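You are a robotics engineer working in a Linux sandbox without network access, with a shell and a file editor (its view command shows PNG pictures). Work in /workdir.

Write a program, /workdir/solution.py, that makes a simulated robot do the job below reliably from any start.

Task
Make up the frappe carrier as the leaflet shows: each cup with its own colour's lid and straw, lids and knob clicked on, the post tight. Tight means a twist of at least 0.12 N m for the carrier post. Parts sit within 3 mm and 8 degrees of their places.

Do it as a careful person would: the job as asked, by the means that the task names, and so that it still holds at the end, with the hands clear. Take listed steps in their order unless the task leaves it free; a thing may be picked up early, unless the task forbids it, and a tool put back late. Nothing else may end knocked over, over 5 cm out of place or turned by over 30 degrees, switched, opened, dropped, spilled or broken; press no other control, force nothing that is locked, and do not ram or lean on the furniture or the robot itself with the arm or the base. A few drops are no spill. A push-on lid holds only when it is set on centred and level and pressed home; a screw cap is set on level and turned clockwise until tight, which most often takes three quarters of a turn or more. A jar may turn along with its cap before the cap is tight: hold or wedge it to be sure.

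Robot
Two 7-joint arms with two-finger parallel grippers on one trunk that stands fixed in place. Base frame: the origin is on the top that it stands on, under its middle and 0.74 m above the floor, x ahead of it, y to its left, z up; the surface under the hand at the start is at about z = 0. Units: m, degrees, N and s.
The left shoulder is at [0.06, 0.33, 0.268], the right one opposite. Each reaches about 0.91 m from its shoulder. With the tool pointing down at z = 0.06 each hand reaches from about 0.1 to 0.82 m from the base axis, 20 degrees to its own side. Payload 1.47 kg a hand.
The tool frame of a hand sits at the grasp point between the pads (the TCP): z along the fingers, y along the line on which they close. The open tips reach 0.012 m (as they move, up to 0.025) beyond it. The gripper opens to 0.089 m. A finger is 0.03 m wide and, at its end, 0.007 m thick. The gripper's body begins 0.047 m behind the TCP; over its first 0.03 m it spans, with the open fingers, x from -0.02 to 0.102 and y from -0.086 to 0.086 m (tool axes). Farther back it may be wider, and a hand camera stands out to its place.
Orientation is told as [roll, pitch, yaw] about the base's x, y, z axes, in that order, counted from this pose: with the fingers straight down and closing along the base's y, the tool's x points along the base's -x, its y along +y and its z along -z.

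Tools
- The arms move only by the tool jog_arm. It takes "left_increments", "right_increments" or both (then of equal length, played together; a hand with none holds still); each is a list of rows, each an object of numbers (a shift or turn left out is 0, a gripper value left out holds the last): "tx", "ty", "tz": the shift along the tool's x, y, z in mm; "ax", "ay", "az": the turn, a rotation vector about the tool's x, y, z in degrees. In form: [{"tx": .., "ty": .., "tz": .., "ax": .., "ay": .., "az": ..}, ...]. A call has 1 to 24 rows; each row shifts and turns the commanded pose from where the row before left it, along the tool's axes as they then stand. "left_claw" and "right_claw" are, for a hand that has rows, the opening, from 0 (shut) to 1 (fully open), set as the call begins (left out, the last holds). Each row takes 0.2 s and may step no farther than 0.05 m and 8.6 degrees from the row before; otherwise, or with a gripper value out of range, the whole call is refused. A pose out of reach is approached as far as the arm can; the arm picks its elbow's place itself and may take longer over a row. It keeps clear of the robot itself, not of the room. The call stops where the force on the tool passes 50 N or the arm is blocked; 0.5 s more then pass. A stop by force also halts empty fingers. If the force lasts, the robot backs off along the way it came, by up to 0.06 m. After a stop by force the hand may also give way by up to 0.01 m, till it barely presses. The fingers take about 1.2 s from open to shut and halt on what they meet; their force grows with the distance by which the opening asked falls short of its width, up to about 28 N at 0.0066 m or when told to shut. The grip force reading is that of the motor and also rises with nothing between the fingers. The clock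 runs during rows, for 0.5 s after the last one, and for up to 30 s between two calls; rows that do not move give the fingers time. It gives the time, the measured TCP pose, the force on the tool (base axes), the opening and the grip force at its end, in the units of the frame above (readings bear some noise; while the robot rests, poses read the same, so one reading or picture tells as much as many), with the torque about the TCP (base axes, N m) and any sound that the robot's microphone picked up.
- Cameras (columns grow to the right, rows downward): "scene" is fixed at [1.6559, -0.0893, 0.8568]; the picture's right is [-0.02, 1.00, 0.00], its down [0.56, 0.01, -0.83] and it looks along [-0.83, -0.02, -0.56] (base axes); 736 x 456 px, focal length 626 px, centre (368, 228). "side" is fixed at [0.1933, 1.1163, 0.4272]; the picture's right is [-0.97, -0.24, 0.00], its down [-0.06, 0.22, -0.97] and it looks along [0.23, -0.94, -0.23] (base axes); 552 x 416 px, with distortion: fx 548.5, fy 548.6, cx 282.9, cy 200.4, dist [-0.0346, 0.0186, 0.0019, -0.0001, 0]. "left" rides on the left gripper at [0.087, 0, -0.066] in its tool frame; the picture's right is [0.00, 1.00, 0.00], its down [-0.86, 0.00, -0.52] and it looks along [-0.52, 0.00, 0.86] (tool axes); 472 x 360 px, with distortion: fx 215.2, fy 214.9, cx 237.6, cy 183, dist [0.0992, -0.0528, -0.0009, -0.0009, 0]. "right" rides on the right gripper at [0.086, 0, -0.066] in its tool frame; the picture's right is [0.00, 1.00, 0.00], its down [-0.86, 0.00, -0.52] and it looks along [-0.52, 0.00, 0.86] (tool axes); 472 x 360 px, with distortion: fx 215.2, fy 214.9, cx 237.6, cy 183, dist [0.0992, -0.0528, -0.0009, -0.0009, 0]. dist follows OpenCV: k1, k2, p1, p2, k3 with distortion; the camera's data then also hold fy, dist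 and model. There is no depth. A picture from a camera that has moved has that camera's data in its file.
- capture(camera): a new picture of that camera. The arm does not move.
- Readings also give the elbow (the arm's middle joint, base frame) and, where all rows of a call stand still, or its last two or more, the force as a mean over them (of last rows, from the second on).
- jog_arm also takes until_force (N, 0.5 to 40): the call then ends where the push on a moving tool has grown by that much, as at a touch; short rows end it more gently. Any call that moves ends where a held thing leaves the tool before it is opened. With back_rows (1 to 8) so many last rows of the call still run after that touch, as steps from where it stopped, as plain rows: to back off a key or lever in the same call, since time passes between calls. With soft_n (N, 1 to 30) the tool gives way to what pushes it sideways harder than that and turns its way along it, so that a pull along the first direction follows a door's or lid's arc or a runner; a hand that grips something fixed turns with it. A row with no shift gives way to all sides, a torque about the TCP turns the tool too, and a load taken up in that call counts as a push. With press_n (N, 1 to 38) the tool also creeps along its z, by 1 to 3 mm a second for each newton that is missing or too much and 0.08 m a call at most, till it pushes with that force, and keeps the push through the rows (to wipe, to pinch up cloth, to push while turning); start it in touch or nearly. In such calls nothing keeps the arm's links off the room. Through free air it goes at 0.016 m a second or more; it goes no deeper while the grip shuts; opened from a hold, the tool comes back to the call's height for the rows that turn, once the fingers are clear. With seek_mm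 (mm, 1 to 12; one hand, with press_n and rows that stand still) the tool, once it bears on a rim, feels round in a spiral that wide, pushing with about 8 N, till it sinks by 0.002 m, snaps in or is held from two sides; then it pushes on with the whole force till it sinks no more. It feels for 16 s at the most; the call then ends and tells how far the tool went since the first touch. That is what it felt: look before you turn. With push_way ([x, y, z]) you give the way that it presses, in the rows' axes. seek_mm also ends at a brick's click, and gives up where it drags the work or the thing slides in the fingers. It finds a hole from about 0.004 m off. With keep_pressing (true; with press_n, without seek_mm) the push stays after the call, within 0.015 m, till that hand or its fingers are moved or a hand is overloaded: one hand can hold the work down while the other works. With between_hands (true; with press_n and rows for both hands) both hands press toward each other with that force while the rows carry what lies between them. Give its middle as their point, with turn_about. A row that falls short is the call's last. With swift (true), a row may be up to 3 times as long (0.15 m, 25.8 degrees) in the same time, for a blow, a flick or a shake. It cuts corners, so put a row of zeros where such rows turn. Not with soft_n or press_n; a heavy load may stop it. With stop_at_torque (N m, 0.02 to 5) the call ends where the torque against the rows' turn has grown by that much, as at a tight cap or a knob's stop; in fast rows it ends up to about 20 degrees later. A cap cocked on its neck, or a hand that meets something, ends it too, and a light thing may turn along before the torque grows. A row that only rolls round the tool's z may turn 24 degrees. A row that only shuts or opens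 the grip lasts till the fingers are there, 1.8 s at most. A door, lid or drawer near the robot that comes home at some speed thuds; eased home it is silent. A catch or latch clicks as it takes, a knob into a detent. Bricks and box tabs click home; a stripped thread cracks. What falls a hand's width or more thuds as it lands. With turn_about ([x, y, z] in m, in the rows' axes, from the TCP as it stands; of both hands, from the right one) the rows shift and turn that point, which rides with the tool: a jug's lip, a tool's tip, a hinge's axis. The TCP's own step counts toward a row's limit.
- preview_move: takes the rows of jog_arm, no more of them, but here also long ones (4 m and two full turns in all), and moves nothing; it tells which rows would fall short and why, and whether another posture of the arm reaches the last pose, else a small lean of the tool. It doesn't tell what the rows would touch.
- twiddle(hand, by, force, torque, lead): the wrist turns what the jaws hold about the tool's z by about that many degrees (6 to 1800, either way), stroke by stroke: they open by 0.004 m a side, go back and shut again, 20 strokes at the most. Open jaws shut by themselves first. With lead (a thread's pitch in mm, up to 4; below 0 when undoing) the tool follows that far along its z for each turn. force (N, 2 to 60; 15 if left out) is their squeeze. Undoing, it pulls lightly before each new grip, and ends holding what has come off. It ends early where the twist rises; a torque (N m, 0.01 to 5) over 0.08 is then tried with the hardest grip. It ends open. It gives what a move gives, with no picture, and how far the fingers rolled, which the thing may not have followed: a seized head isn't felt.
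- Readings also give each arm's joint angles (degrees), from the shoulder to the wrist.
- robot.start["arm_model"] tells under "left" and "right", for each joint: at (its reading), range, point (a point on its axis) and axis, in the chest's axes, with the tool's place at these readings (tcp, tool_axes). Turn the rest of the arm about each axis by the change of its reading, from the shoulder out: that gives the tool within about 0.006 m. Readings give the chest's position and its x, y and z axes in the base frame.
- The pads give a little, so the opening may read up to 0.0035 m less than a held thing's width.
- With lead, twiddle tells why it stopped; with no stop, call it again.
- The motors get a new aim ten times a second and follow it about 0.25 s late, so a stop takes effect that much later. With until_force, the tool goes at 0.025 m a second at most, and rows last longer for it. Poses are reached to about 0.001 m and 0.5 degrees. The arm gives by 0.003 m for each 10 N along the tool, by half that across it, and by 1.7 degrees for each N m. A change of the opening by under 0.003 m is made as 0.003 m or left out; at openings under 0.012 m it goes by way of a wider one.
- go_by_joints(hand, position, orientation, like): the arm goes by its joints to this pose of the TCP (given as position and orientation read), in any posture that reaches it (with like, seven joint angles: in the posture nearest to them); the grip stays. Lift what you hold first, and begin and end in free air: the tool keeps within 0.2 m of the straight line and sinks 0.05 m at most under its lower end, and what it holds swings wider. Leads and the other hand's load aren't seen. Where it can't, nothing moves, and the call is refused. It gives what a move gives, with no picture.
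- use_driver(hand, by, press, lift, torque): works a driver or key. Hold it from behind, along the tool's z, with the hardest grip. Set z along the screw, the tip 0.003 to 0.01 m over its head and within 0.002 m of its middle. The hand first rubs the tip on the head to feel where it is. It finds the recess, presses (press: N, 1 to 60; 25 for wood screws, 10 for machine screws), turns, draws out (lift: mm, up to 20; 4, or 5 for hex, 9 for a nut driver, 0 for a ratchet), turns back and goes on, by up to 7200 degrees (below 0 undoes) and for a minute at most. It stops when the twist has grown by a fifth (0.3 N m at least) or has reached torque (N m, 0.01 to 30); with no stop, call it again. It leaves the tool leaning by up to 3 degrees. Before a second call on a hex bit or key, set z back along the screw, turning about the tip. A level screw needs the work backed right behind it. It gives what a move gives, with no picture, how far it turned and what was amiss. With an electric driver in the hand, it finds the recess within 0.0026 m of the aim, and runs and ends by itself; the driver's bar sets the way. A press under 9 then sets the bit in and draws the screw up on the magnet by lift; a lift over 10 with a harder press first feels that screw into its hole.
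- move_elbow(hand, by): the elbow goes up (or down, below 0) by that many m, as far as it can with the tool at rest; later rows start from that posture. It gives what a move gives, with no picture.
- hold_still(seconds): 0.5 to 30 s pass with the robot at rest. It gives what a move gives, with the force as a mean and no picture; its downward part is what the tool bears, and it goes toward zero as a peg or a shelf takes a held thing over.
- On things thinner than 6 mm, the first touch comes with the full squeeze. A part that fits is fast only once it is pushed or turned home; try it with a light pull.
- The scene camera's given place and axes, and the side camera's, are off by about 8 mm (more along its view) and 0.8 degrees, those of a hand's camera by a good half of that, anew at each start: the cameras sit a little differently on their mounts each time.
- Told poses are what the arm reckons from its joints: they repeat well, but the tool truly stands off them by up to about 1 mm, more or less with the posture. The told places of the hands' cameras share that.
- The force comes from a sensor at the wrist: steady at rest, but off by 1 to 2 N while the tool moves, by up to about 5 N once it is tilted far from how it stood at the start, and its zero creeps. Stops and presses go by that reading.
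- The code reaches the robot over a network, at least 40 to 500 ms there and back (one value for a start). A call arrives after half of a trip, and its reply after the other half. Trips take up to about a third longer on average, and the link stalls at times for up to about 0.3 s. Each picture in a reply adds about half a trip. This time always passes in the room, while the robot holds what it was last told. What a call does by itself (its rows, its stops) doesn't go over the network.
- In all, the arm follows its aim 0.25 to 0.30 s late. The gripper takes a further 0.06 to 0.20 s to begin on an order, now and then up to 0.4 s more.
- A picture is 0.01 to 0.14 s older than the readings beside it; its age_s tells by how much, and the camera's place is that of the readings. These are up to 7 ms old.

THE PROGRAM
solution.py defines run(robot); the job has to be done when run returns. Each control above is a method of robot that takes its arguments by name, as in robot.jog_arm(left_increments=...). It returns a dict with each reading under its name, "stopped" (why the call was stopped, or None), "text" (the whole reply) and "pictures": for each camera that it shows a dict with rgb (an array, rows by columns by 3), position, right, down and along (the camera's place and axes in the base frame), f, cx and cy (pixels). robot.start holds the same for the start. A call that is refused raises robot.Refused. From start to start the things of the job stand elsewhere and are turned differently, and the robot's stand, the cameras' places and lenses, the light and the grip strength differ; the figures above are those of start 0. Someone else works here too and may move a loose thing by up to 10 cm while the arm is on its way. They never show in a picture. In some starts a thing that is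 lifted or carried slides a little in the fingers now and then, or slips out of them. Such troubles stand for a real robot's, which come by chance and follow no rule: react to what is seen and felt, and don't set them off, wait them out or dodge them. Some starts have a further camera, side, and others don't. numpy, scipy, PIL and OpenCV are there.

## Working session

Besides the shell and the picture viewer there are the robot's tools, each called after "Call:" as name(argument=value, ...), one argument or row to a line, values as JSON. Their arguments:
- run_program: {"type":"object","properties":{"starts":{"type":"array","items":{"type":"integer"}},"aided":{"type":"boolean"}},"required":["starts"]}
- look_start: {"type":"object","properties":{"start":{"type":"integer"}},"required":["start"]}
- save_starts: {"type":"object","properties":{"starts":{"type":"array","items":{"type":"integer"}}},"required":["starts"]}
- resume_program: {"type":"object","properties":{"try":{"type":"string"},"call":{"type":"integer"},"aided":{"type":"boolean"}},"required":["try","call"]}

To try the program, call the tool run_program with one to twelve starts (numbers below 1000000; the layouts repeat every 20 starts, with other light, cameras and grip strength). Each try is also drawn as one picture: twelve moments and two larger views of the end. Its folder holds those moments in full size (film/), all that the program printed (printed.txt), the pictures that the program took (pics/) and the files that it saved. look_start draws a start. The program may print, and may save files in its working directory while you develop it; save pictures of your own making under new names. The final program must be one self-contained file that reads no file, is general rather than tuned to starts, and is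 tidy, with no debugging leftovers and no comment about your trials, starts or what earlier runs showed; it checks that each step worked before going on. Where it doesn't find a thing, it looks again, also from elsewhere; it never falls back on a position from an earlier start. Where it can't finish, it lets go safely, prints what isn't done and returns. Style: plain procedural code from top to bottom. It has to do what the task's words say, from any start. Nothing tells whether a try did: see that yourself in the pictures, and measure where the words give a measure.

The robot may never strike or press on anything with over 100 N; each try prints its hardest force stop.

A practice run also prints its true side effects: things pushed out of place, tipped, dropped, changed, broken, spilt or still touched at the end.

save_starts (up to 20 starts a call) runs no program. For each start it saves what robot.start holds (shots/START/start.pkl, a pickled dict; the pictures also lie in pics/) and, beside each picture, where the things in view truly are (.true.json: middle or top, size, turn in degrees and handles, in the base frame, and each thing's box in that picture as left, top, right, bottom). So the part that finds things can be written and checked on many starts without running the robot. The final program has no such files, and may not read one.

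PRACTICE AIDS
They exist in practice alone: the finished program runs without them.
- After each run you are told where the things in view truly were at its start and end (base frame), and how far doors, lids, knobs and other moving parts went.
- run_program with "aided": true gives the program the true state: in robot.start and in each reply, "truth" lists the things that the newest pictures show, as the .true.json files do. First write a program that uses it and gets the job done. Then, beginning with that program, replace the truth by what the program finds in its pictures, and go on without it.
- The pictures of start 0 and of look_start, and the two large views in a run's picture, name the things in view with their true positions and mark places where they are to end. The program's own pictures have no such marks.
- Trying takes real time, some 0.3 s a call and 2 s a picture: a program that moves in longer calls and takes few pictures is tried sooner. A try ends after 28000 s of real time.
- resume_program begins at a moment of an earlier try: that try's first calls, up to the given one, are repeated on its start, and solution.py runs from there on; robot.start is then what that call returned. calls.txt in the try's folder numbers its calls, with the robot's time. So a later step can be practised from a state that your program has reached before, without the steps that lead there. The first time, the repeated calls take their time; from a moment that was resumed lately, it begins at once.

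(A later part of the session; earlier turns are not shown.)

```bash
cd /workdir; ls; cmp solution.py tmp/final_v1.py && echo same; wc -l src/*.py solution.py; ls runs | tail -30
```

```text
K
L
__pycache__
base0.py
dev.py
ed.py
env.sh
fake.py
geo.py
geo2.py
mk.py
pics
runs
shots
solution.py
src
start0
t1.py
tmp
tools.py
wrap.py
same
   275 src/a_kit.py
   349 src/b_see.py
   363 src/c_arm.py
   347 src/d_look.py
   551 src/e_job.py
  1885 solution.py
  3770 total
015_start53
015_start55
016_start0
016_start11
016_start3
016_start9
017_start61
017_start62
017_start64
017_start66
017_start72
017_start73
017_start74
017_start75
017_start76
017_start77
017_start78
017_start79
018_start100
018_start101
018_start102
018_start103
018_start104
018_start105
018_start106
018_start107
018_start108
018_start109
018_start110
018_start111
```

```bash
cd /workdir; cat src/a_kit.py
```

```text
"""Makes up the frappe carrier: post, knob, milk pots, tins, cups, lids and straws, in the leaflet's order.

Every part is a known solid of revolution. It is found by matching its outline and colour in the
hand camera's pictures, and it is looked at again before it is gripped, before it is put in, and after.
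Lengths are in metres and in the base frame unless a comment says otherwise.
"""
import functools
import itertools

import cv2
import numpy as np
from scipy.spatial.transform import Rotation

UP = np.array([0.0, 0.0, 1.0])
COLOURS = ('red', 'yellow', 'green', 'blue')

# Ranges of hue, saturation and brightness; the mat counts as neutral and of brightness 1.
PAINTS = {
    'red': ((-6, 10), (0.4, 1.1), (0.15, 4)),
    'yellow': ((43, 58), (0.5, 1.1), (0.15, 4)),
    'green': ((85, 150), (0.2, 1.1), (0.15, 4)),
    'blue': ((205, 245), (0.22, 1.1), (0.15, 4)),
    'pink': ((-36, -6), (0.2, 0.42), (0.55, 1.75)),
    'brown': ((11, 25), (0.17, 0.6), (0.2, 0.9)),
    'wood': ((27, 37), (0.28, 0.58), (0.6, 2)),
    'white': ((-90, 330), (-1, 0.18), (1.1, 4)),
    'ink': ((-90, 330), (0.28, 1.1), (0.1, 4)),
    'dark': ((-90, 330), (-1, 1.1), (-1, 0.35)),
    'grey': ((-90, 330), (-1, 0.28), (0.5, 4)),
}

# The parts in the leaflet's order, with the corners of each one's profile: radius, height, how plain that ring is
# when it is no silhouette, and the paint of the face that begins there ('own' is the part's colour).
PROFILES = {
    'post': [(0, 0, 0, 'own'), (0.01, 0, 0.5, 'own'), (0.01, 0.15, 1, 'grey'), (0.004, 0.15, 0.3, None),
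             (0.004, 0.162, 0.3, None), (0, 0.162, 0, None)],
    'knob': [(0, 0, 0, 'dark'), (0.004, 0, 4, 'own'), (0.0105, 0, 0.5, 'own'), (0.0105, 0.014, 0, None), (0.018, 0.018, 0.2, 'own'),
             (0.018, 0.028, 0.2, None), (0.013, 0.033, 0.5, 'own'), (0, 0.033, 0, None)],
    'pot': [(0, 0, 0, 'own'), (0.014, 0, 0.5, 'own'), (0.0163, 0.027, 0, None), (0.0173, 0.028, 1, None),
            (0.0151, 0.028, 0.5, 'white'), (0, 0.028, 0, None)],
    'tin': [(0, 0, 0, 'own'), (0.0185, 0, 0.5, 'own'), (0.0185, 0.057, 0, None), (0.0194, 0.057, 1, 'steel'),
            (0.019, 0.068, 0.7, 'steel'), (0, 0.068, 0, None)],
    'cup': [(0, 0, 0, 'own'), (0.023, 0, 0.5, 'own'), (0.0273, 0.1, 0, None), (0.0253, 0.1, 1, 'own'),
            (0, 0.1, 0, None)],
    'lid': [(0, 0, 0, 'own'), (0.03, 0, 0.3, None), (0.03, 0.009, 0.3, 'own'), (0.0125, 0.009, 0.3, 'own'),
            (0.0125, 0.023, 0.4, None), (0.0064, 0.023, 1, None), (0, 0.023, 0, None)],
    'straw': [(0, 0, 0, None), (0.0036, 0, 0.5, 'own'), (0.0036, 0.15, 0.3, None), (0.0028, 0.15, 0.6, None),
              (0, 0.15, 0, None)],
}
SHAPES = {kind: np.array([row[:2] for row in rows], float) for kind, rows in PROFILES.items()}

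# The carrier's own x points to its blue and green end, its y to the red and blue side.
CUP_WELLS = {'red': (-0.046, 0.044), 'yellow': (-0.046, -0.044), 'green': (0.046, -0.044), 'blue': (0.046, 0.044)}
TIN_WELLS = {'brown': (-0.112, 0.0), 'pink': (0.112, 0.0)}
POT_WELLS = [(-0.112, -0.056), (-0.112, 0.056), (0.112, -0.056), (0.112, 0.056)]
WELLS = [(xy, radius) for group, radius in ((CUP_WELLS.values(), 0.0253), (TIN_WELLS.values(), 0.02), (POT_WELLS, 0.0157))
         for xy in group]
WELL_FLOOR = 0.016
FLOOR = 0.002  # Thickness of the floor of a cup, and of the rack.
LID_OVERLAP = 0.0065
# Half length, half width and the height of the top of the flat things.
SLABS = {'mat': (0.44, 0.16, 0.008), 'carrier': (0.14, 0.0825, 0.0275), 'rack': (0.073, 0.012, 0.04)}
# The leaflet: half width, length up its slope, the slope's angle and the height of its foot.
LEAFLET = (0.21, 0.297, np.radians(60), 0.01)

# Where a part may be gripped: the height on its axis, its width there, and how deep that point lies between the pads.
# The first two grips serve to put it in its place, the others only to turn it over or to get it out of a tight spot.
GRIPS = {
    'post': [(0.128, 0.02, 0.016), (0.128, 0.02, 0.007), (0.08, 0.02, 0.007), (0.03, 0.02, 0.007)],
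    'knob': [(0.023, 0.036, 0.010), (0.023, 0.036, 0.006), (0.005, 0.021, 0.005)],
    'pot': [(0.0265, 0.035, 0.009), (0.0265, 0.035, 0.006), (0.005, 0.03, 0.006), (0.019, 0.035, 0.004)],
    'tin': [(0.061, 0.039, 0.014), (0.061, 0.039, 0.008), (0.032, 0.037, 0.008), (0.008, 0.037, 0.008)],
    'cup': [(0.092, 0.055, 0.012), (0.078, 0.054, 0.012), (0.05, 0.052, 0.01), (0.01, 0.048, 0.01)],
    'lid': [(0.018, 0.025, 0.007), (0.019, 0.025, 0.005), (0.0045, 0.06, 0.003)],
    'straw': [(0.138, 0.008, 0.008), (0.138, 0.008, 0.003), *[(height, 0.008, 0.003) for height in (0.11, 0.075, 0.04, 0.012)]],
}
# How far the tool may lean from a part's axis while it puts the part in its place (degrees).
LEANS = {'post': 62, 'knob': 12, 'pot': 47, 'tin': 47, 'cup': 47, 'lid': 12, 'straw': 92}
# How a part may be left on the way, the most useful first: its tilt as it touches down, and once it has settled.
RELEASES = {
    'post': [(0, 0), (90, 90)],
    'knob': [(0, 0), (68, 68), (90, 68), (180, 180)],
    'pot': [(0, 0), (83, 83), (22, 0), (105, 83), (180, 180)],
    'tin': [(0, 0), (89, 89), (180, 180)],
    'cup': [(0, 0), (87.5, 87.5), (180, 180)],
    'lid': [(0, 0), (40, 0), (80, 0), (92, 0), (180, 180)],
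    'straw': [(90, 90)],
}
FASTENED = ('post', 'knob', 'lid')
# How far off a part may be and still go into its seat, and how wide the chamfer round the seat is.
SEATS = {'post': (0.001, 0.001), 'knob': (0.0005, 0.002), 'pot': (0.0013, 0.002), 'tin': (0.0013, 0.002),
         'cup': (0.0018, 0.002), 'lid': (0.0013, 0), 'straw': (0.0019, 0)}
# The least score of a part in its place that leaves no doubt.
PLAIN = {'post': 0.55, 'knob': 0.55, 'pot': 0.7, 'tin': 0.55, 'cup': 0.65, 'lid': 0.55, 'straw': 0.4}
# The hand behind the fingers, as boxes in tool axes: palm, body, plug, camera, its stalk, wrist.
HAND = [[(-0.02, -0.052, -0.077), (0.02, 0.052, -0.047)], [(-0.0375, -0.052, -0.15), (0.0375, 0.052, -0.077)],
        [(-0.057, -0.035, -0.118), (-0.0375, 0.035, -0.076)], [(0.07, -0.024, -0.1), (0.113, 0.024, -0.053)],
        [(0.0375, -0.015, -0.155), (0.09, 0.015, -0.085)], [(-0.042, -0.042, -0.22), (0.042, 0.042, -0.15)]]
# The robot's own mast, its foot and its padding: x, y, radius, top.
STAND = [(0.0, 0.0, 0.025, 0.9), (0.0, 0.0, 0.06, 0.1), (-0.055, 0.13, 0.075, 0.04), (-0.07, 0.12, 0.06, 0.075)]
MAKESHIFT = 6  # Holds that cost this much or more are makeshift ones.
TRIES = 4  # How often the work on one part is begun anew.
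FULL_GAP = 0.089
OTHER = {'left': 'right', 'right': 'left'}
TROUBLES = (RuntimeError, ValueError)

# What is known so far. A thing is a dict: p is the middle of its foot and a its axis
# (for a flat thing, its own x); p is None while it is not known where it is.
things = {}
state = {}
random = np.random.default_rng(0)


# ---------------------------------------------------------------- geometry

def unit(v):
    return v / np.maximum(np.linalg.norm(v, axis=-1, keepdims=True), 1e-9)


def turned(vector):
    """The rotation matrices of rotation vectors."""
    vector = np.asarray(vector, float)
    return Rotation.from_rotvec(vector.reshape(-1, 3)).as_matrix().reshape(vector.shape[:-1] + (3, 3))


def level(angle):
    """Level unit vectors with these headings."""
    angle = np.asarray(angle, float)
    return np.stack([np.cos(angle), np.sin(angle), 0 * angle], -1)


def frame(flat):
    return np.stack([flat['a'], np.cross(UP, flat['a']), UP], 1)


def on_carrier(x, y, z):
    return things['carrier']['p'] + frame(things['carrier']) @ [x, y, z]


def size(thing):
    """Greatest radius and height of a part."""
    return SHAPES[thing['kind']].max(0)


def middle(thing):
    return thing['p'] + thing['a'] * size(thing)[1] / 2


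def tilt(axis):
    return np.degrees(np.arccos(np.clip(axis[..., 2], -1, 1)))


def parts():
    """The parts whose place is known."""
    return [t for t in things.values() if t['kind'] in SHAPES and t['p'] is not None]


def is_fast(thing):
    """Whether a part is in its place and fastened, or has its lid on."""
    return thing['placed'] and (thing['kind'] in FASTENED or thing['kind'] == 'cup' and things[thing['colour'] + ' lid']['placed'])


def inside(name, xy):
    """How far points lie inside the outline of a flat thing."""
    slab = things[name]
    local = np.abs((xy[..., :2] - slab['p'][:2]) @ frame(slab)[:2, :2])
    return np.minimum(SLABS[name][0] - local[..., 0], SLABS[name][1] - local[..., 1])


def rings(shape, axis, count=12):
    """Points round the corners of a profile, from the part's foot; each ring begins at its lowest point."""
    low = unit(np.cross(axis, np.cross(axis, UP + [1e-6, 0, 0])))
    angle = np.arange(count)[:, None] * 2 * np.pi / count
    spokes = np.cos(angle) * low[..., None, :] + np.sin(angle) * np.cross(axis, low)[..., None, :]
    return shape[:, 0, None, None] * spokes[..., None, :, :] + shape[:, 1, None, None] * axis[..., None, None, :]


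@functools.lru_cache(None)
def piece_rims(kind, step):
    """Radius and height of both rims of each of the short pieces that make up a part."""
    shape, rims = SHAPES[kind][1:-1], []
    for low, high in zip(shape, shape[1:]):
        cuts = np.linspace(low, high, int(np.ceil((high[1] - low[1]) / step)) + 1)
        rims += [rim for pair in zip(cuts, cuts[1:]) for rim in pair]
    return np.array(rims)


def slices(thing):
    """A part as a stack of short pieces, each given by 24 points on its two rims."""
    return thing['p'] + rings(piece_rims(thing['kind'], 0.02), thing['a']).reshape(-1, 24, 3)


def slab_corners(name):
    signs = np.array([[1, 1, 1], [1, -1, 1], [-1, -1, 1], [-1, 1, 1]])
    return things[name]['p'] + (signs * SLABS[name]) @ frame(things[name]).T


def on_leaflet(across, up):
    """Points of the leaflet's face in its own frame."""
    across, up = np.broadcast_arrays(across, up)
    return np.stack([across, up * np.cos(LEAFLET[2]), LEAFLET[3] + up * np.sin(LEAFLET[2])], -1)


def finger_reach(gap):
    """How far the finger tips reach beyond the TCP at this opening."""
    return np.sqrt(0.055 ** 2 - (gap / 2 - 0.009) ** 2) - 0.03


def finger_boxes(gap):
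    """Both fingers as boxes in tool axes: tips, middles, knuckles."""
    end, y = finger_reach(gap), gap / 2
    boxes = [[(-0.015, y, end - 0.018), (0.015, y + 0.008, end)],
             [(-0.015, y, end - 0.042), (0.015, y + 0.017, end - 0.018)],
             [(-0.015, y, -0.077), (0.015, y + 0.042, end - 0.042)]]
    return np.array([np.array(box) * [1, side, 1] for box in boxes for side in (1, -1)])


def fill(image, pixels, value):
    hull = cv2.convexHull(np.clip(np.round(pixels), -8000, 8000).astype(np.int32))
    cv2.fillConvexPoly(image, hull, float(value))


def cells(points):
    """Where points lie on a height map, whose cells are 2 mm wide."""
    return (points[..., :2] + np.float32([0.3, 1.0])) / np.float32(0.002)


def height_at(heights, points):
    """What a height map holds under rows of points."""
    return cv2.remap(heights, np.ascontiguousarray(cells(points), np.float32), None, cv2.INTER_NEAREST)


def disc(x, y, radius, height):
    return [x, y, height] + radius * level(np.arange(16) * np.pi / 8)


def height_map(skip, columns=(), leaflet_margin=0.0):
    """The height of all known things but one, and of some columns (x, y, radius, top)."""
    base = [slab_corners(name) for name in ('mat', 'carrier') if things[name]['p'] is not None]
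    base += [disc(*on_carrier(*well, 0)[:2], radius, WELL_FLOOR) for well, radius in WELLS if things['carrier']['p'] is not None]
    pieces = [piece for other in parts() if other is not skip and not other['held'] for piece in slices(other)]
    pieces += [disc(*column) for column in columns] + ([slab_corners('rack')] if things['rack']['p'] is not None else [])
    leaflet = things['leaflet']
    for up in np.linspace(0, LEAFLET[1], 40) if leaflet['p'] is not None else []:
        strip = on_leaflet(np.array([-1, 1, 1, -1]) * LEAFLET[0], [up, up, LEAFLET[1] + 0.01, LEAFLET[1] + 0.01])
        strip[:, 2] = strip[0, 2] + leaflet_margin
        pieces.append(leaflet['p'] + strip @ frame(leaflet).T)
    layers = np.zeros((2, 900, 750), np.float32)
    for layer, group in zip(layers, (base, sorted(pieces, key=lambda piece: piece[:, 2].max()))):
        for piece in group:
            fill(layer, cells(piece), piece[:, 2].max())
    return layers.max(0)


def relief(thing, slim=1):
    """The height of what a thing could rest on, drawn slimmer by so many cells so that it may also lean against it."""
    return cv2.erode(height_map(thing, leaflet_margin=-0.008), np.ones((2 * slim + 1,) * 2, np.uint8))


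def rest(thing, xy, axes, floor):
    """The foot points of a thing that rests on a height map with these axes and its middle over these points."""
    if thing['kind'] not in SHAPES:
        return np.column_stack([xy, np.zeros(len(xy))])
    foot = xy - axes[:, :2] * size(thing)[1] / 2
    rims = rings(np.unique(piece_rims(thing['kind'], 0.011), axis=0), axes, 4).reshape(len(xy), -1, 3)
    height = (height_at(floor, foot[:, None] + rims[..., :2]) - rims[..., 2]).max(1)
    racked = (thing['kind'] == 'straw') & (axes[:, 2] > 0.98)
    return np.column_stack([foot, np.where(racked, SLABS['mat'][2] + FLOOR, height)])


def would_tip(thing, xy, axes, floor):
    """In which of these resting poses a part would sink by leaning more or less."""
    half, steeper = size(thing)[1] / 2, unit(np.cross(axes, np.cross(UP, axes)))
    now, *others = [rest(thing, xy, a, floor)[:, 2] + half * a[:, 2] for a in (unit(axes + k * steeper) for k in (0, 0.2, -0.2))]
    return (np.minimum(*others) < now - 0.012 * np.hypot(size(thing)[0], half)) & (tilt(axes) > 10)
```

```bash
cd /workdir; cat src/c_arm.py
```

```text
# ---------------------------------------------------------------- the arm and the room round it

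def call(control, **arguments):
    try:
        state['reply'] = getattr(state['robot'], control)(**arguments)
    except state['robot'].Refused as refusal:
        raise RuntimeError(f'{control} was refused: {refusal}')
    state['clicked'] |= any(sound in str(state['reply'].get('heard')) for sound in ('click', 'snap'))
    return state['reply']


def reading(name):
    return np.array(state['reply'][f"{state['hand']}_{name}"], float)


def tool_pose():
    return reading('position'), Rotation.from_euler('xyz', reading('orientation'), degrees=True).as_matrix() * [-1, 1, -1]


def shoulder(hand=None):
    start = state['robot'].start
    return np.add(start['chest position'], start['arm_model'][hand or state['hand']]['point'][0])


def chain(joints):
    """For rows of joint angles: the tool's places and axes, and a point and the direction of each joint's axis."""
    model = state['robot'].start['arm_model'][state['hand']]
    turn = np.tile(np.eye(3), (len(joints), 1, 1))
    shift = np.tile(state['robot'].start['chest position'], (len(joints), 1))
    points, axes = [], []
    for i, (point, axis) in enumerate(zip(np.array(model['point']), unit(np.array(model['axis'])))):
        points.append(turn @ point + shift)
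        axes.append(turn @ axis)
        turn = turn @ turned(np.radians(joints[:, i:i + 1] - model['at'][i]) * axis)
        shift = points[-1] - turn @ point
    return turn @ model['tcp'] + shift, turn @ np.transpose(model['tool_axes']), np.stack(points, 1), np.stack(axes, 1)


def postures(places, turns):
    """Joint angles with the elbow up for these tool poses, which of them are within easy reach, and the joints' places."""
    model = state['robot'].start['arm_model'][state['hand']]
    low, high = np.transpose(model['range'])
    joints = np.tile([0.0, 0, 0, 90, 0, 90, 0], (len(places), 1))
    wrist = places - 0.2 * turns[:, :, 2] - shoulder()
    joints[:, 0] = np.degrees(np.arctan2(wrist[:, 1], wrist[:, 0])) * model['axis'][0][2]
    _, now, _, axes = chain(joints)
    rest_of_turn = Rotation.from_matrix(turns @ now.transpose(0, 2, 1)).as_quat()
    joints[:, 6] = 2 * np.degrees(np.arctan2(np.sum(rest_of_turn[:, :3] * axes[:, 6], 1), rest_of_turn[:, 3]))
    free = [0, 1, 3, 4, 5, 6]
    for _ in range(20):
        place, now, points, axes = chain(joints)
        error = np.hstack([places - place, 0.3 * Rotation.from_matrix(turns @ now.transpose(0, 2, 1)).as_rotvec()])
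        slopes = np.concatenate([np.cross(axes, place[:, None] - points), 0.3 * axes], 2)[:, free]
        step = np.linalg.solve(slopes @ slopes.transpose(0, 2, 1) + 1e-4 * np.eye(6), slopes @ error[:, :, None])[:, :, 0]
        joints[:, free] += np.degrees(step / np.maximum(1, np.abs(step).max(1, keepdims=True) / 0.4))
        joints[:, 6] = (joints[:, 6] + 180) % 360 - 180
        joints[:, :6] = np.clip(joints[:, :6], low[:6] + 5, high[:6] - 5)
    easy = (np.linalg.norm(error, axis=1) < 0.001) & (np.linalg.norm(points[:, 5] - shoulder(), axis=1) < 0.638)
    easy &= (np.abs(joints[:, 4]) < 100) & (joints[:, 5] > 18) & (np.abs(joints[:, 6]) < 145)  # The wrist would flip over or stop.
    easy &= (joints[:, 1] > -70) & (np.linalg.norm((places - shoulder())[:, :2], axis=1) > 0.16)  # The arm would meet its own foot.
    return joints, easy, points


def box_points(boxes, spacing):
    points = []
    for a, b in np.array(boxes):
        grid = np.stack(np.meshgrid(*[np.linspace(i, j, int(abs(j - i) / spacing) + 2) for i, j in zip(a, b)]), -1).reshape(-1, 3)
        points.append(grid[np.any(np.isclose(grid, a) | np.isclose(grid, b), 1)])
    return np.concatenate(points).astype(np.float32)


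@functools.lru_cache(None)
def hand_points(gap):
    """Points on the finger tips, and on the rest of the hand, in tool axes."""
    fingers = finger_boxes(gap)
    return box_points(fingers[:4], 0.007), box_points([*fingers[4:], *HAND], 0.014)


def obstacles(skip=None):
    """Maps of the height of all that is known, widened by 2, 4, 8, 20 and 48 mm."""
    other_arm = (*shoulder(OTHER[state['hand']])[:2], 0.1, 0.9)
    heights, maps = height_map(skip, state['fixtures'] + [other_arm], 0.006), {}
    kernels = [cv2.getStructuringElement(shape, (3, 3)) for shape in (cv2.MORPH_RECT, cv2.MORPH_CROSS, cv2.MORPH_CROSS)]
    for n in range(24):
        heights = cv2.dilate(heights, kernels[n % 3])
        if 2 * n + 2 in (2, 4, 8, 20, 48):
            maps[2 * n + 2] = heights
    return maps


def headroom(heights, points):
    """For each row of points, by how much the lowest one clears the height map."""
    return (points[..., 2] - height_at(heights, points)).min(1)


def carried(points, places, turns):
    """Points in tool axes, for each of these tool poses."""
    return places[:, None].astype(np.float32) + points @ turns.transpose(0, 2, 1).astype(np.float32)


def arm_headroom(maps, joints):
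    """By how much the upper arm, the forearm and the wrist clear the things under them."""
    links = [joints[:, a] + (joints[:, b] - joints[:, a]) * share
             for a, b in ((1, 3), (3, 5), (5, 6)) for share in (0.25, 0.5, 0.75, 1)]
    return headroom(maps[48], np.stack(links, 1)) - 0.05


def sidestep(turns):
    """Where a hand stands 25 mm above its pose if it is to come down with no finger over the part."""
    y = turns[..., 1]
    return -0.025 * y * [1, 1, 0] * y[..., 2:] / np.maximum(1 - y[..., 2:] ** 2, 0.4)


def pose_costs(places, turns, gap, maps):
    """How awkward it is to come down on these tool poses: infinite where the hand would touch or the arm not reach."""
    tips, body = hand_points(round(float(gap), 3))
    costs = (1 + turns[:, 2, 2]) * 1.5 + turns[:, 2, 1] ** 2
    costs[(turns[:, 2, 2] > 0.04) | (np.abs(turns[:, 2, 1]) > 0.75)] = np.inf
    for hand, place, turn, cost in state['barred']:
        near = (np.linalg.norm((places - place) * [1, 1, 0.4], axis=1) < 0.04) & (np.sum(turns * turn, (1, 2)) > 2.7)
        costs[near & (hand == state['hand'])] += cost
    for points, least, margin, wider in ((tips, -0.001, 2, 8), (body, 0.005, 8, 20)):
        left = np.flatnonzero(np.isfinite(costs))
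        for chunk in np.array_split(left, len(left) // 300 + 1) if len(left) else []:
            world = carried(points, places[chunk], turns[chunk])
            costs[chunk] += np.where(headroom(maps[margin], world) < least, np.inf, 0.5 * (headroom(maps[wider], world) < least))
    rolled = np.flatnonzero(np.isfinite(costs) & (np.abs(turns[:, 2, 1]) > 0.15))
    if len(rolled):
        world = carried(body, places[rolled] + sidestep(turns[rolled]) + 0.025 * UP, turns[rolled])
        costs[rolled[headroom(maps[4], world) < 0]] = np.inf
    left = np.flatnonzero(np.isfinite(costs))
    if len(left):
        joints, easy, points = postures(places[left], turns[left])
        room = arm_headroom(maps, points)
        easy &= (room > 0) & (np.linalg.norm(points[:, 5] + 0.07 * UP - shoulder(), axis=1) < 0.642)
        strain = 0.3 * (joints[:, 6] / 145) ** 4 + 0.2 * (joints[:, 4] / 90) ** 2 + np.maximum(0, 35 - joints[:, 5]) / 60
        costs[left] += np.where(easy, strain + 15 * np.maximum(0, 0.035 - room), np.inf)
    return costs


def tool_poses(p, a, feet, axes):
    """For each way of holding a part (its foot and axis in tool axes), 24 tool poses round the part at p, a."""
    spokes = rings(np.array([[1.0, 0]]), a, 24)[0]
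    part = np.stack([spokes, np.cross(a, spokes), np.broadcast_to(a, spokes.shape)], 2)
    radial = unit(np.cross([1e-4, -1, 0], axes))
    turns = part @ np.stack([radial, np.cross(axes, radial), axes], 1)[:, None]
    return (p - (turns @ feet[:, None, :, None])[..., 0]).reshape(-1, 3), turns.reshape(-1, 3, 3)


def load():
    """The part in the hand, with its pose brought up to date; None if the hand is empty."""
    for thing in parts():
        if thing['held']:
            place, turn = tool_pose()
            thing['p'], thing['a'] = place + turn @ thing['held'][0], turn @ thing['held'][1]
            return thing
    return None


def follow(poses, step=0.04, claw=None, **options):
    """Moves the tool through these poses in straight lines; tells why it was stopped, if it was."""
    rows, ends, (place, turn) = [], [], tool_pose()
    for end, end_turn in poses:
        spin = Rotation.from_matrix(turn.T @ end_turn).as_rotvec()
        count = int(max(np.linalg.norm(end - place) / step, np.degrees(np.linalg.norm(spin)) / 8)) + 1
        for i in range(count):
            shift = (end - place) / count @ turn @ turned(spin * i / count)
            rows.append(dict(zip(('tx', 'ty', 'tz', 'ax', 'ay', 'az'), np.r_[shift * 1000, np.degrees(spin) / count].tolist())))
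            ends.append(place + (end - place) * (i + 1) / count)
        place, turn = end, end_turn
    if claw is not None:
        options[state['hand'] + '_claw'] = float(np.clip(claw / FULL_GAP, 0, 1))
    for chunk in np.array_split(np.arange(len(rows)), (len(rows) - 1) // 24 + 1):
        stopped = call('jog_arm', **{state['hand'] + '_increments': [rows[i] for i in chunk]}, **options)['stopped']
        if load() and (reading('finger_gap') < 0.4 * load()['width'] or 'left the tool' in str(stopped)):
            raise RuntimeError(f"the {load()['name']} slipped out of the fingers")
        if stopped or np.linalg.norm(reading('position') - ends[chunk[-1]]) > 0.008:
            return stopped or 'it fell short'
    return None


def rise(height, **options):
    place, turn = tool_pose()
    return follow([(place + height * UP, turn)], **options)


def set_gap(gap):
    follow([tool_pose()], claw=gap)


def swing(turn, place):
    """A tool's orientation as its lean (a rotation vector) and its turn from the direction of the arm."""
    axis = np.cross(-UP, turn[:, 2])
    lean = unit(axis) * np.arctan2(np.linalg.norm(axis), -turn[2, 2])
    ahead, arm = turned(-lean) @ turn[:, 0], place - 0.2 * turn[:, 2] - shoulder()
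    heading = np.arctan2(arm[1], arm[0])
    return np.r_[lean, heading + (np.arctan2(ahead[1], ahead[0]) - heading + np.pi) % (2 * np.pi) - np.pi]


def on_top(xy):
    """How far points lie inside the part of the table between the robot and the mat's far side."""
    corners = [shoulder('left'), shoulder('right'), *slab_corners('mat')] if things['mat']['p'] is not None else None
    if corners is None:
        return np.ones(xy.shape[:-1])
    hull = cv2.convexHull(np.float32(corners)[:, :2].copy())[:, 0]
    sides = unit(np.roll(hull, -1, 0) - hull)
    return ((xy[..., None, 1] - hull[:, 1]) * sides[:, 0] - (xy[..., None, 0] - hull[:, 0]) * sides[:, 1]).min(-1)


def raise_elbow():
    """Brings the elbow back up to where the plans reckon with it."""
    elbow = postures(*(part[None] for part in tool_pose()))[2][0, 3]
    sunk = elbow[2] - reading('elbow')[2]
    if sunk > (0.004 if np.linalg.norm(elbow - reading('elbow')) > 0.07 else 0.012):
        call('move_elbow', hand=state['hand'], by=float(sunk))


def courses(ends, genes, share):
    """Level ways between two poses, and the tool's orientation on them.

    A row of genes tells how the way and the turn bend, and how far the tool's lean turns along with the tool.
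    """
    mix = np.column_stack([1 - share, share])
    straight = mix @ [np.r_[place[:2], swing(turn, place)] for place, turn in ends]
    own_lean = mix @ [end[2:5] @ turned(end[5] * UP) for end in straight[[0, -1]]]
    bent = straight[:, [0, 1, 5]] + np.sin(np.pi * np.outer(share, [1, 2, 3])) @ genes[:, :9].reshape(-1, 3, 3)
    spins = turned(bent[..., 2:] * UP)
    lean = straight[:, 2:5] + np.clip(genes[:, 9:, None], 0, 1) * ((spins @ own_lean[..., None])[..., 0] - straight[:, 2:5])
    return bent * [1, 1, 0], turned(lean) @ spins * [1, -1, -1]


def distances(paths, turns):
    """How far the hand has come on each of these ways, its turning included."""
    steps = np.linalg.norm(np.diff(paths, axis=1), axis=2) + 0.08 * np.linalg.norm(np.diff(turns, axis=1), axis=(2, 3))
    return np.pad(np.cumsum(steps, 1), ((0, 0), (1, 0)))


def lift(paths, turns, world, ends, heights):
    """Raises level ways over the things on them, but for what is too tall; a load comes down again between them."""
    needed = 0.012 - headroom(np.minimum(heights, 0.3), world).reshape(paths.shape[:2])
    needed[:, [0, -1]] = ends[0][0][2], ends[1][0][2]
    along = distances(paths, turns)
    if not load():
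        needed = np.minimum(np.maximum.accumulate(needed, 1), np.maximum.accumulate(needed[:, ::-1], 1)[:, ::-1])
    paths[..., 2] = (needed[:, None] - 1.5 * np.maximum(0, np.abs(along[:, None] - along[..., None]) - 0.025)).max(2)


def way_costs(ends, genes, points, maps):
    """For rows of genes: how long, high, tight and awkward their ways are, and how badly a load could fall on them."""
    paths, turns = courses(ends, genes, np.linspace(0, 1, 31))
    world, held = carried(points, paths.reshape(-1, 3), turns.reshape(-1, 3, 3)), load()
    lift(paths, turns, world, ends, maps[8 if held else 20])
    tight = headroom(maps[20], world).reshape(paths.shape[:2]) + paths[..., 2] < 0
    risk = 0.25 + 0.6 * tight + 0.5 * paths[..., 2]
    if held:
        axes = turns @ held['held'][1]
        centres = paths + turns @ held['held'][0] + axes * size(held)[1] / 2
        lowest = centres[..., 2] - np.abs(axes[..., 2]) * size(held)[1] / 2
        on_step = np.abs(inside('mat', centres)) < size(held)[0]
        topples = np.clip(np.maximum(0, lowest - 0.045) / 0.05 + np.maximum(0, tilt(axes) - 4) / 15 + 0.7 * on_step, 0, 1)
        if held['kind'] in ('post', 'straw'):
            topples = 0.5 + 2 * lowest
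        from_arm = np.linalg.norm((centres - shoulder())[..., :2], axis=2)
        edge = np.clip(1 - on_top(centres) / 0.15, 0, 3) + np.clip(3 - 12 * from_arm, 0, 1)
        over_things, near_things = (height_at(maps[margin], centres) > 0.012 for margin in (20, 48))
        risk += 0.5 * edge + 0.5 * over_things + topples * (1 + 2 * edge + near_things)
    along = distances(paths, turns)
    costs = np.sum(np.diff(along) * (risk[:, 1:] + risk[:, :-1]) / 2, 1)
    costs += np.sum((paths[:, [0, -1], 2] - [ends[0][0][2], ends[1][0][2]]) * risk[:, [0, -1]], 1)
    _, easy, joints = postures(paths[:, 1::4].reshape(-1, 3), turns[:, 1::4].reshape(-1, 3, 3))
    costs += 5 * (~easy | (arm_headroom(maps, joints) < 0)).reshape(len(paths), -1).mean(1)
    return costs + 100 * (height_at(maps[2], world).reshape(len(paths), 31, -1)[:, 1:].max((1, 2)) > 0.5)


def route(end, end_turn, points, spacing):
    """Poses on the best way to a pose that can be found for the hand with these points; None if there is none."""
    ends, maps = (tool_pose(), (end, end_turn)), obstacles()
    scale = np.r_[np.outer([1, 0.5, 0.3], [0.07, 0.07, 0.4]).ravel(), 0.5]
    genes = np.zeros((26, 10))
    genes[2:, :2] = np.vstack([width * level(np.arange(8) * np.pi / 4)[:, :2] for width in (0.05, 0.11, 0.2)])
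    genes[1:, 9] = bool(load())
    for spread in (1, 1, 0.7, 0.5, 0.3, 0.2, 0) if load() else (1, 0.6, 0):
        costs = way_costs(ends, genes, points[::3], maps)
        genes = genes[np.argsort(costs)[:4]]
        if costs.min() < (0.06 if load() else 0.5):
            break
        changes = spread * scale * random.normal(size=(36, 10)) * (random.random((36, 10)) < 0.6)
        genes = np.vstack([genes, np.repeat(genes, 9, 0) + changes])
    share = np.linspace(0, 1, 200)
    along = distances(*courses(ends, genes[:1], share))[0] + 1e-4 * share
    paths, turns = courses(ends, genes[:1], np.interp(np.linspace(0, along[-1], 3 * int(along[-1] / spacing) + 4), along, share))
    lift(paths, turns, carried(points, paths[0], turns[0]), ends, maps[8 if load() else 20])
    return list(zip(paths[0, ::3], turns[0, ::3])) if costs.min() < 100 else None


def travel(end, end_turn, claw=None):
    """Goes up, across and down to a pose."""
    (place, turn), held = tool_pose(), load()
    points = np.vstack(hand_points(round(float(reading('finger_gap')), 3)) + (hand_points(round(claw, 3)) if claw else ()))
    if held:  # It may slide down, and swivel a little.
        part = slices(held).reshape(-1, 3)
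        sag = np.clip(part[:, 2].max() - place[2] + finger_reach(held['width']), 0, 0.03)
        points = np.vstack([points, *((part - sag * UP - place) @ turn @ turned([[0, -0.06, 0], [0, 0.06, 0]]))]).astype(np.float32)
    spacing = 0.024 if held else 0.036
    poses = route(end, end_turn, points, spacing)
    stopped = 'there is no clear way'
    if poses:
        climb, poses = poses[0][0][2] - place[2], [*poses[1:], poses[-1], (end, end_turn)]
        stopped = rise(climb, step=spacing) if climb > 0.004 else None
    leg = 7 if max(tilt(-turn[:, 2]), tilt(-end_turn[:, 2])) > 22 else 99  # A leaning tool makes the elbow swing out.
    while poses and not stopped:
        stopped, poses = follow(poses[:leg], step=1.25 * spacing, claw=claw), poses[leg:]
        if not stopped:
            raise_elbow()
    if stopped:
        state['barred'].append((state['hand'], end, end_turn, np.inf))
    expect(stopped)


def expect(stopped):
    if stopped:
        raise RuntimeError(f'the arm was stopped: {stopped}')


def go_by_joints(place, turn):
    joints = postures(place[None], turn[None])[0][0]
    angles = Rotation.from_matrix(turn * [-1, 1, -1]).as_euler('xyz', degrees=True)
    reply = call('go_by_joints', hand=state['hand'], position=place.tolist(), orientation=angles.tolist(), like=joints.tolist())
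    expect(reply['stopped'])


def upright_tool(heading):
    """The tool pointing down with its camera on this side."""
    return turned(heading * UP) * [1, -1, -1]


def ready_pose():
    side = np.sign(shoulder()[1])
    return shoulder() * [1, 1, 0] + [0.25, -0.1 * side, 0.42], upright_tool(-0.4 * side)


def go_ready():
    """Takes the empty hand up to where it is clear of everything, and untwists the arm there."""
    try:
        travel(*ready_pose())
    except RuntimeError:
        if reading('position')[2] < 0.3:
            raise
    go_by_joints(*ready_pose())


def untwist():
    """Brings the empty arm back to its usual posture if it has drifted into another one."""
    if abs(reading('joint angles')[2]) > 85 or reading('joint angles')[5] < 0:
        go_ready()


def park():
    """Takes the hand out to its own side and back."""
    heading = 2.2 * np.sign(shoulder()[1])
    go_by_joints(shoulder() * [1, 1, 0] + 0.4 * level(heading) + 0.42 * UP, upright_tool(heading))
```

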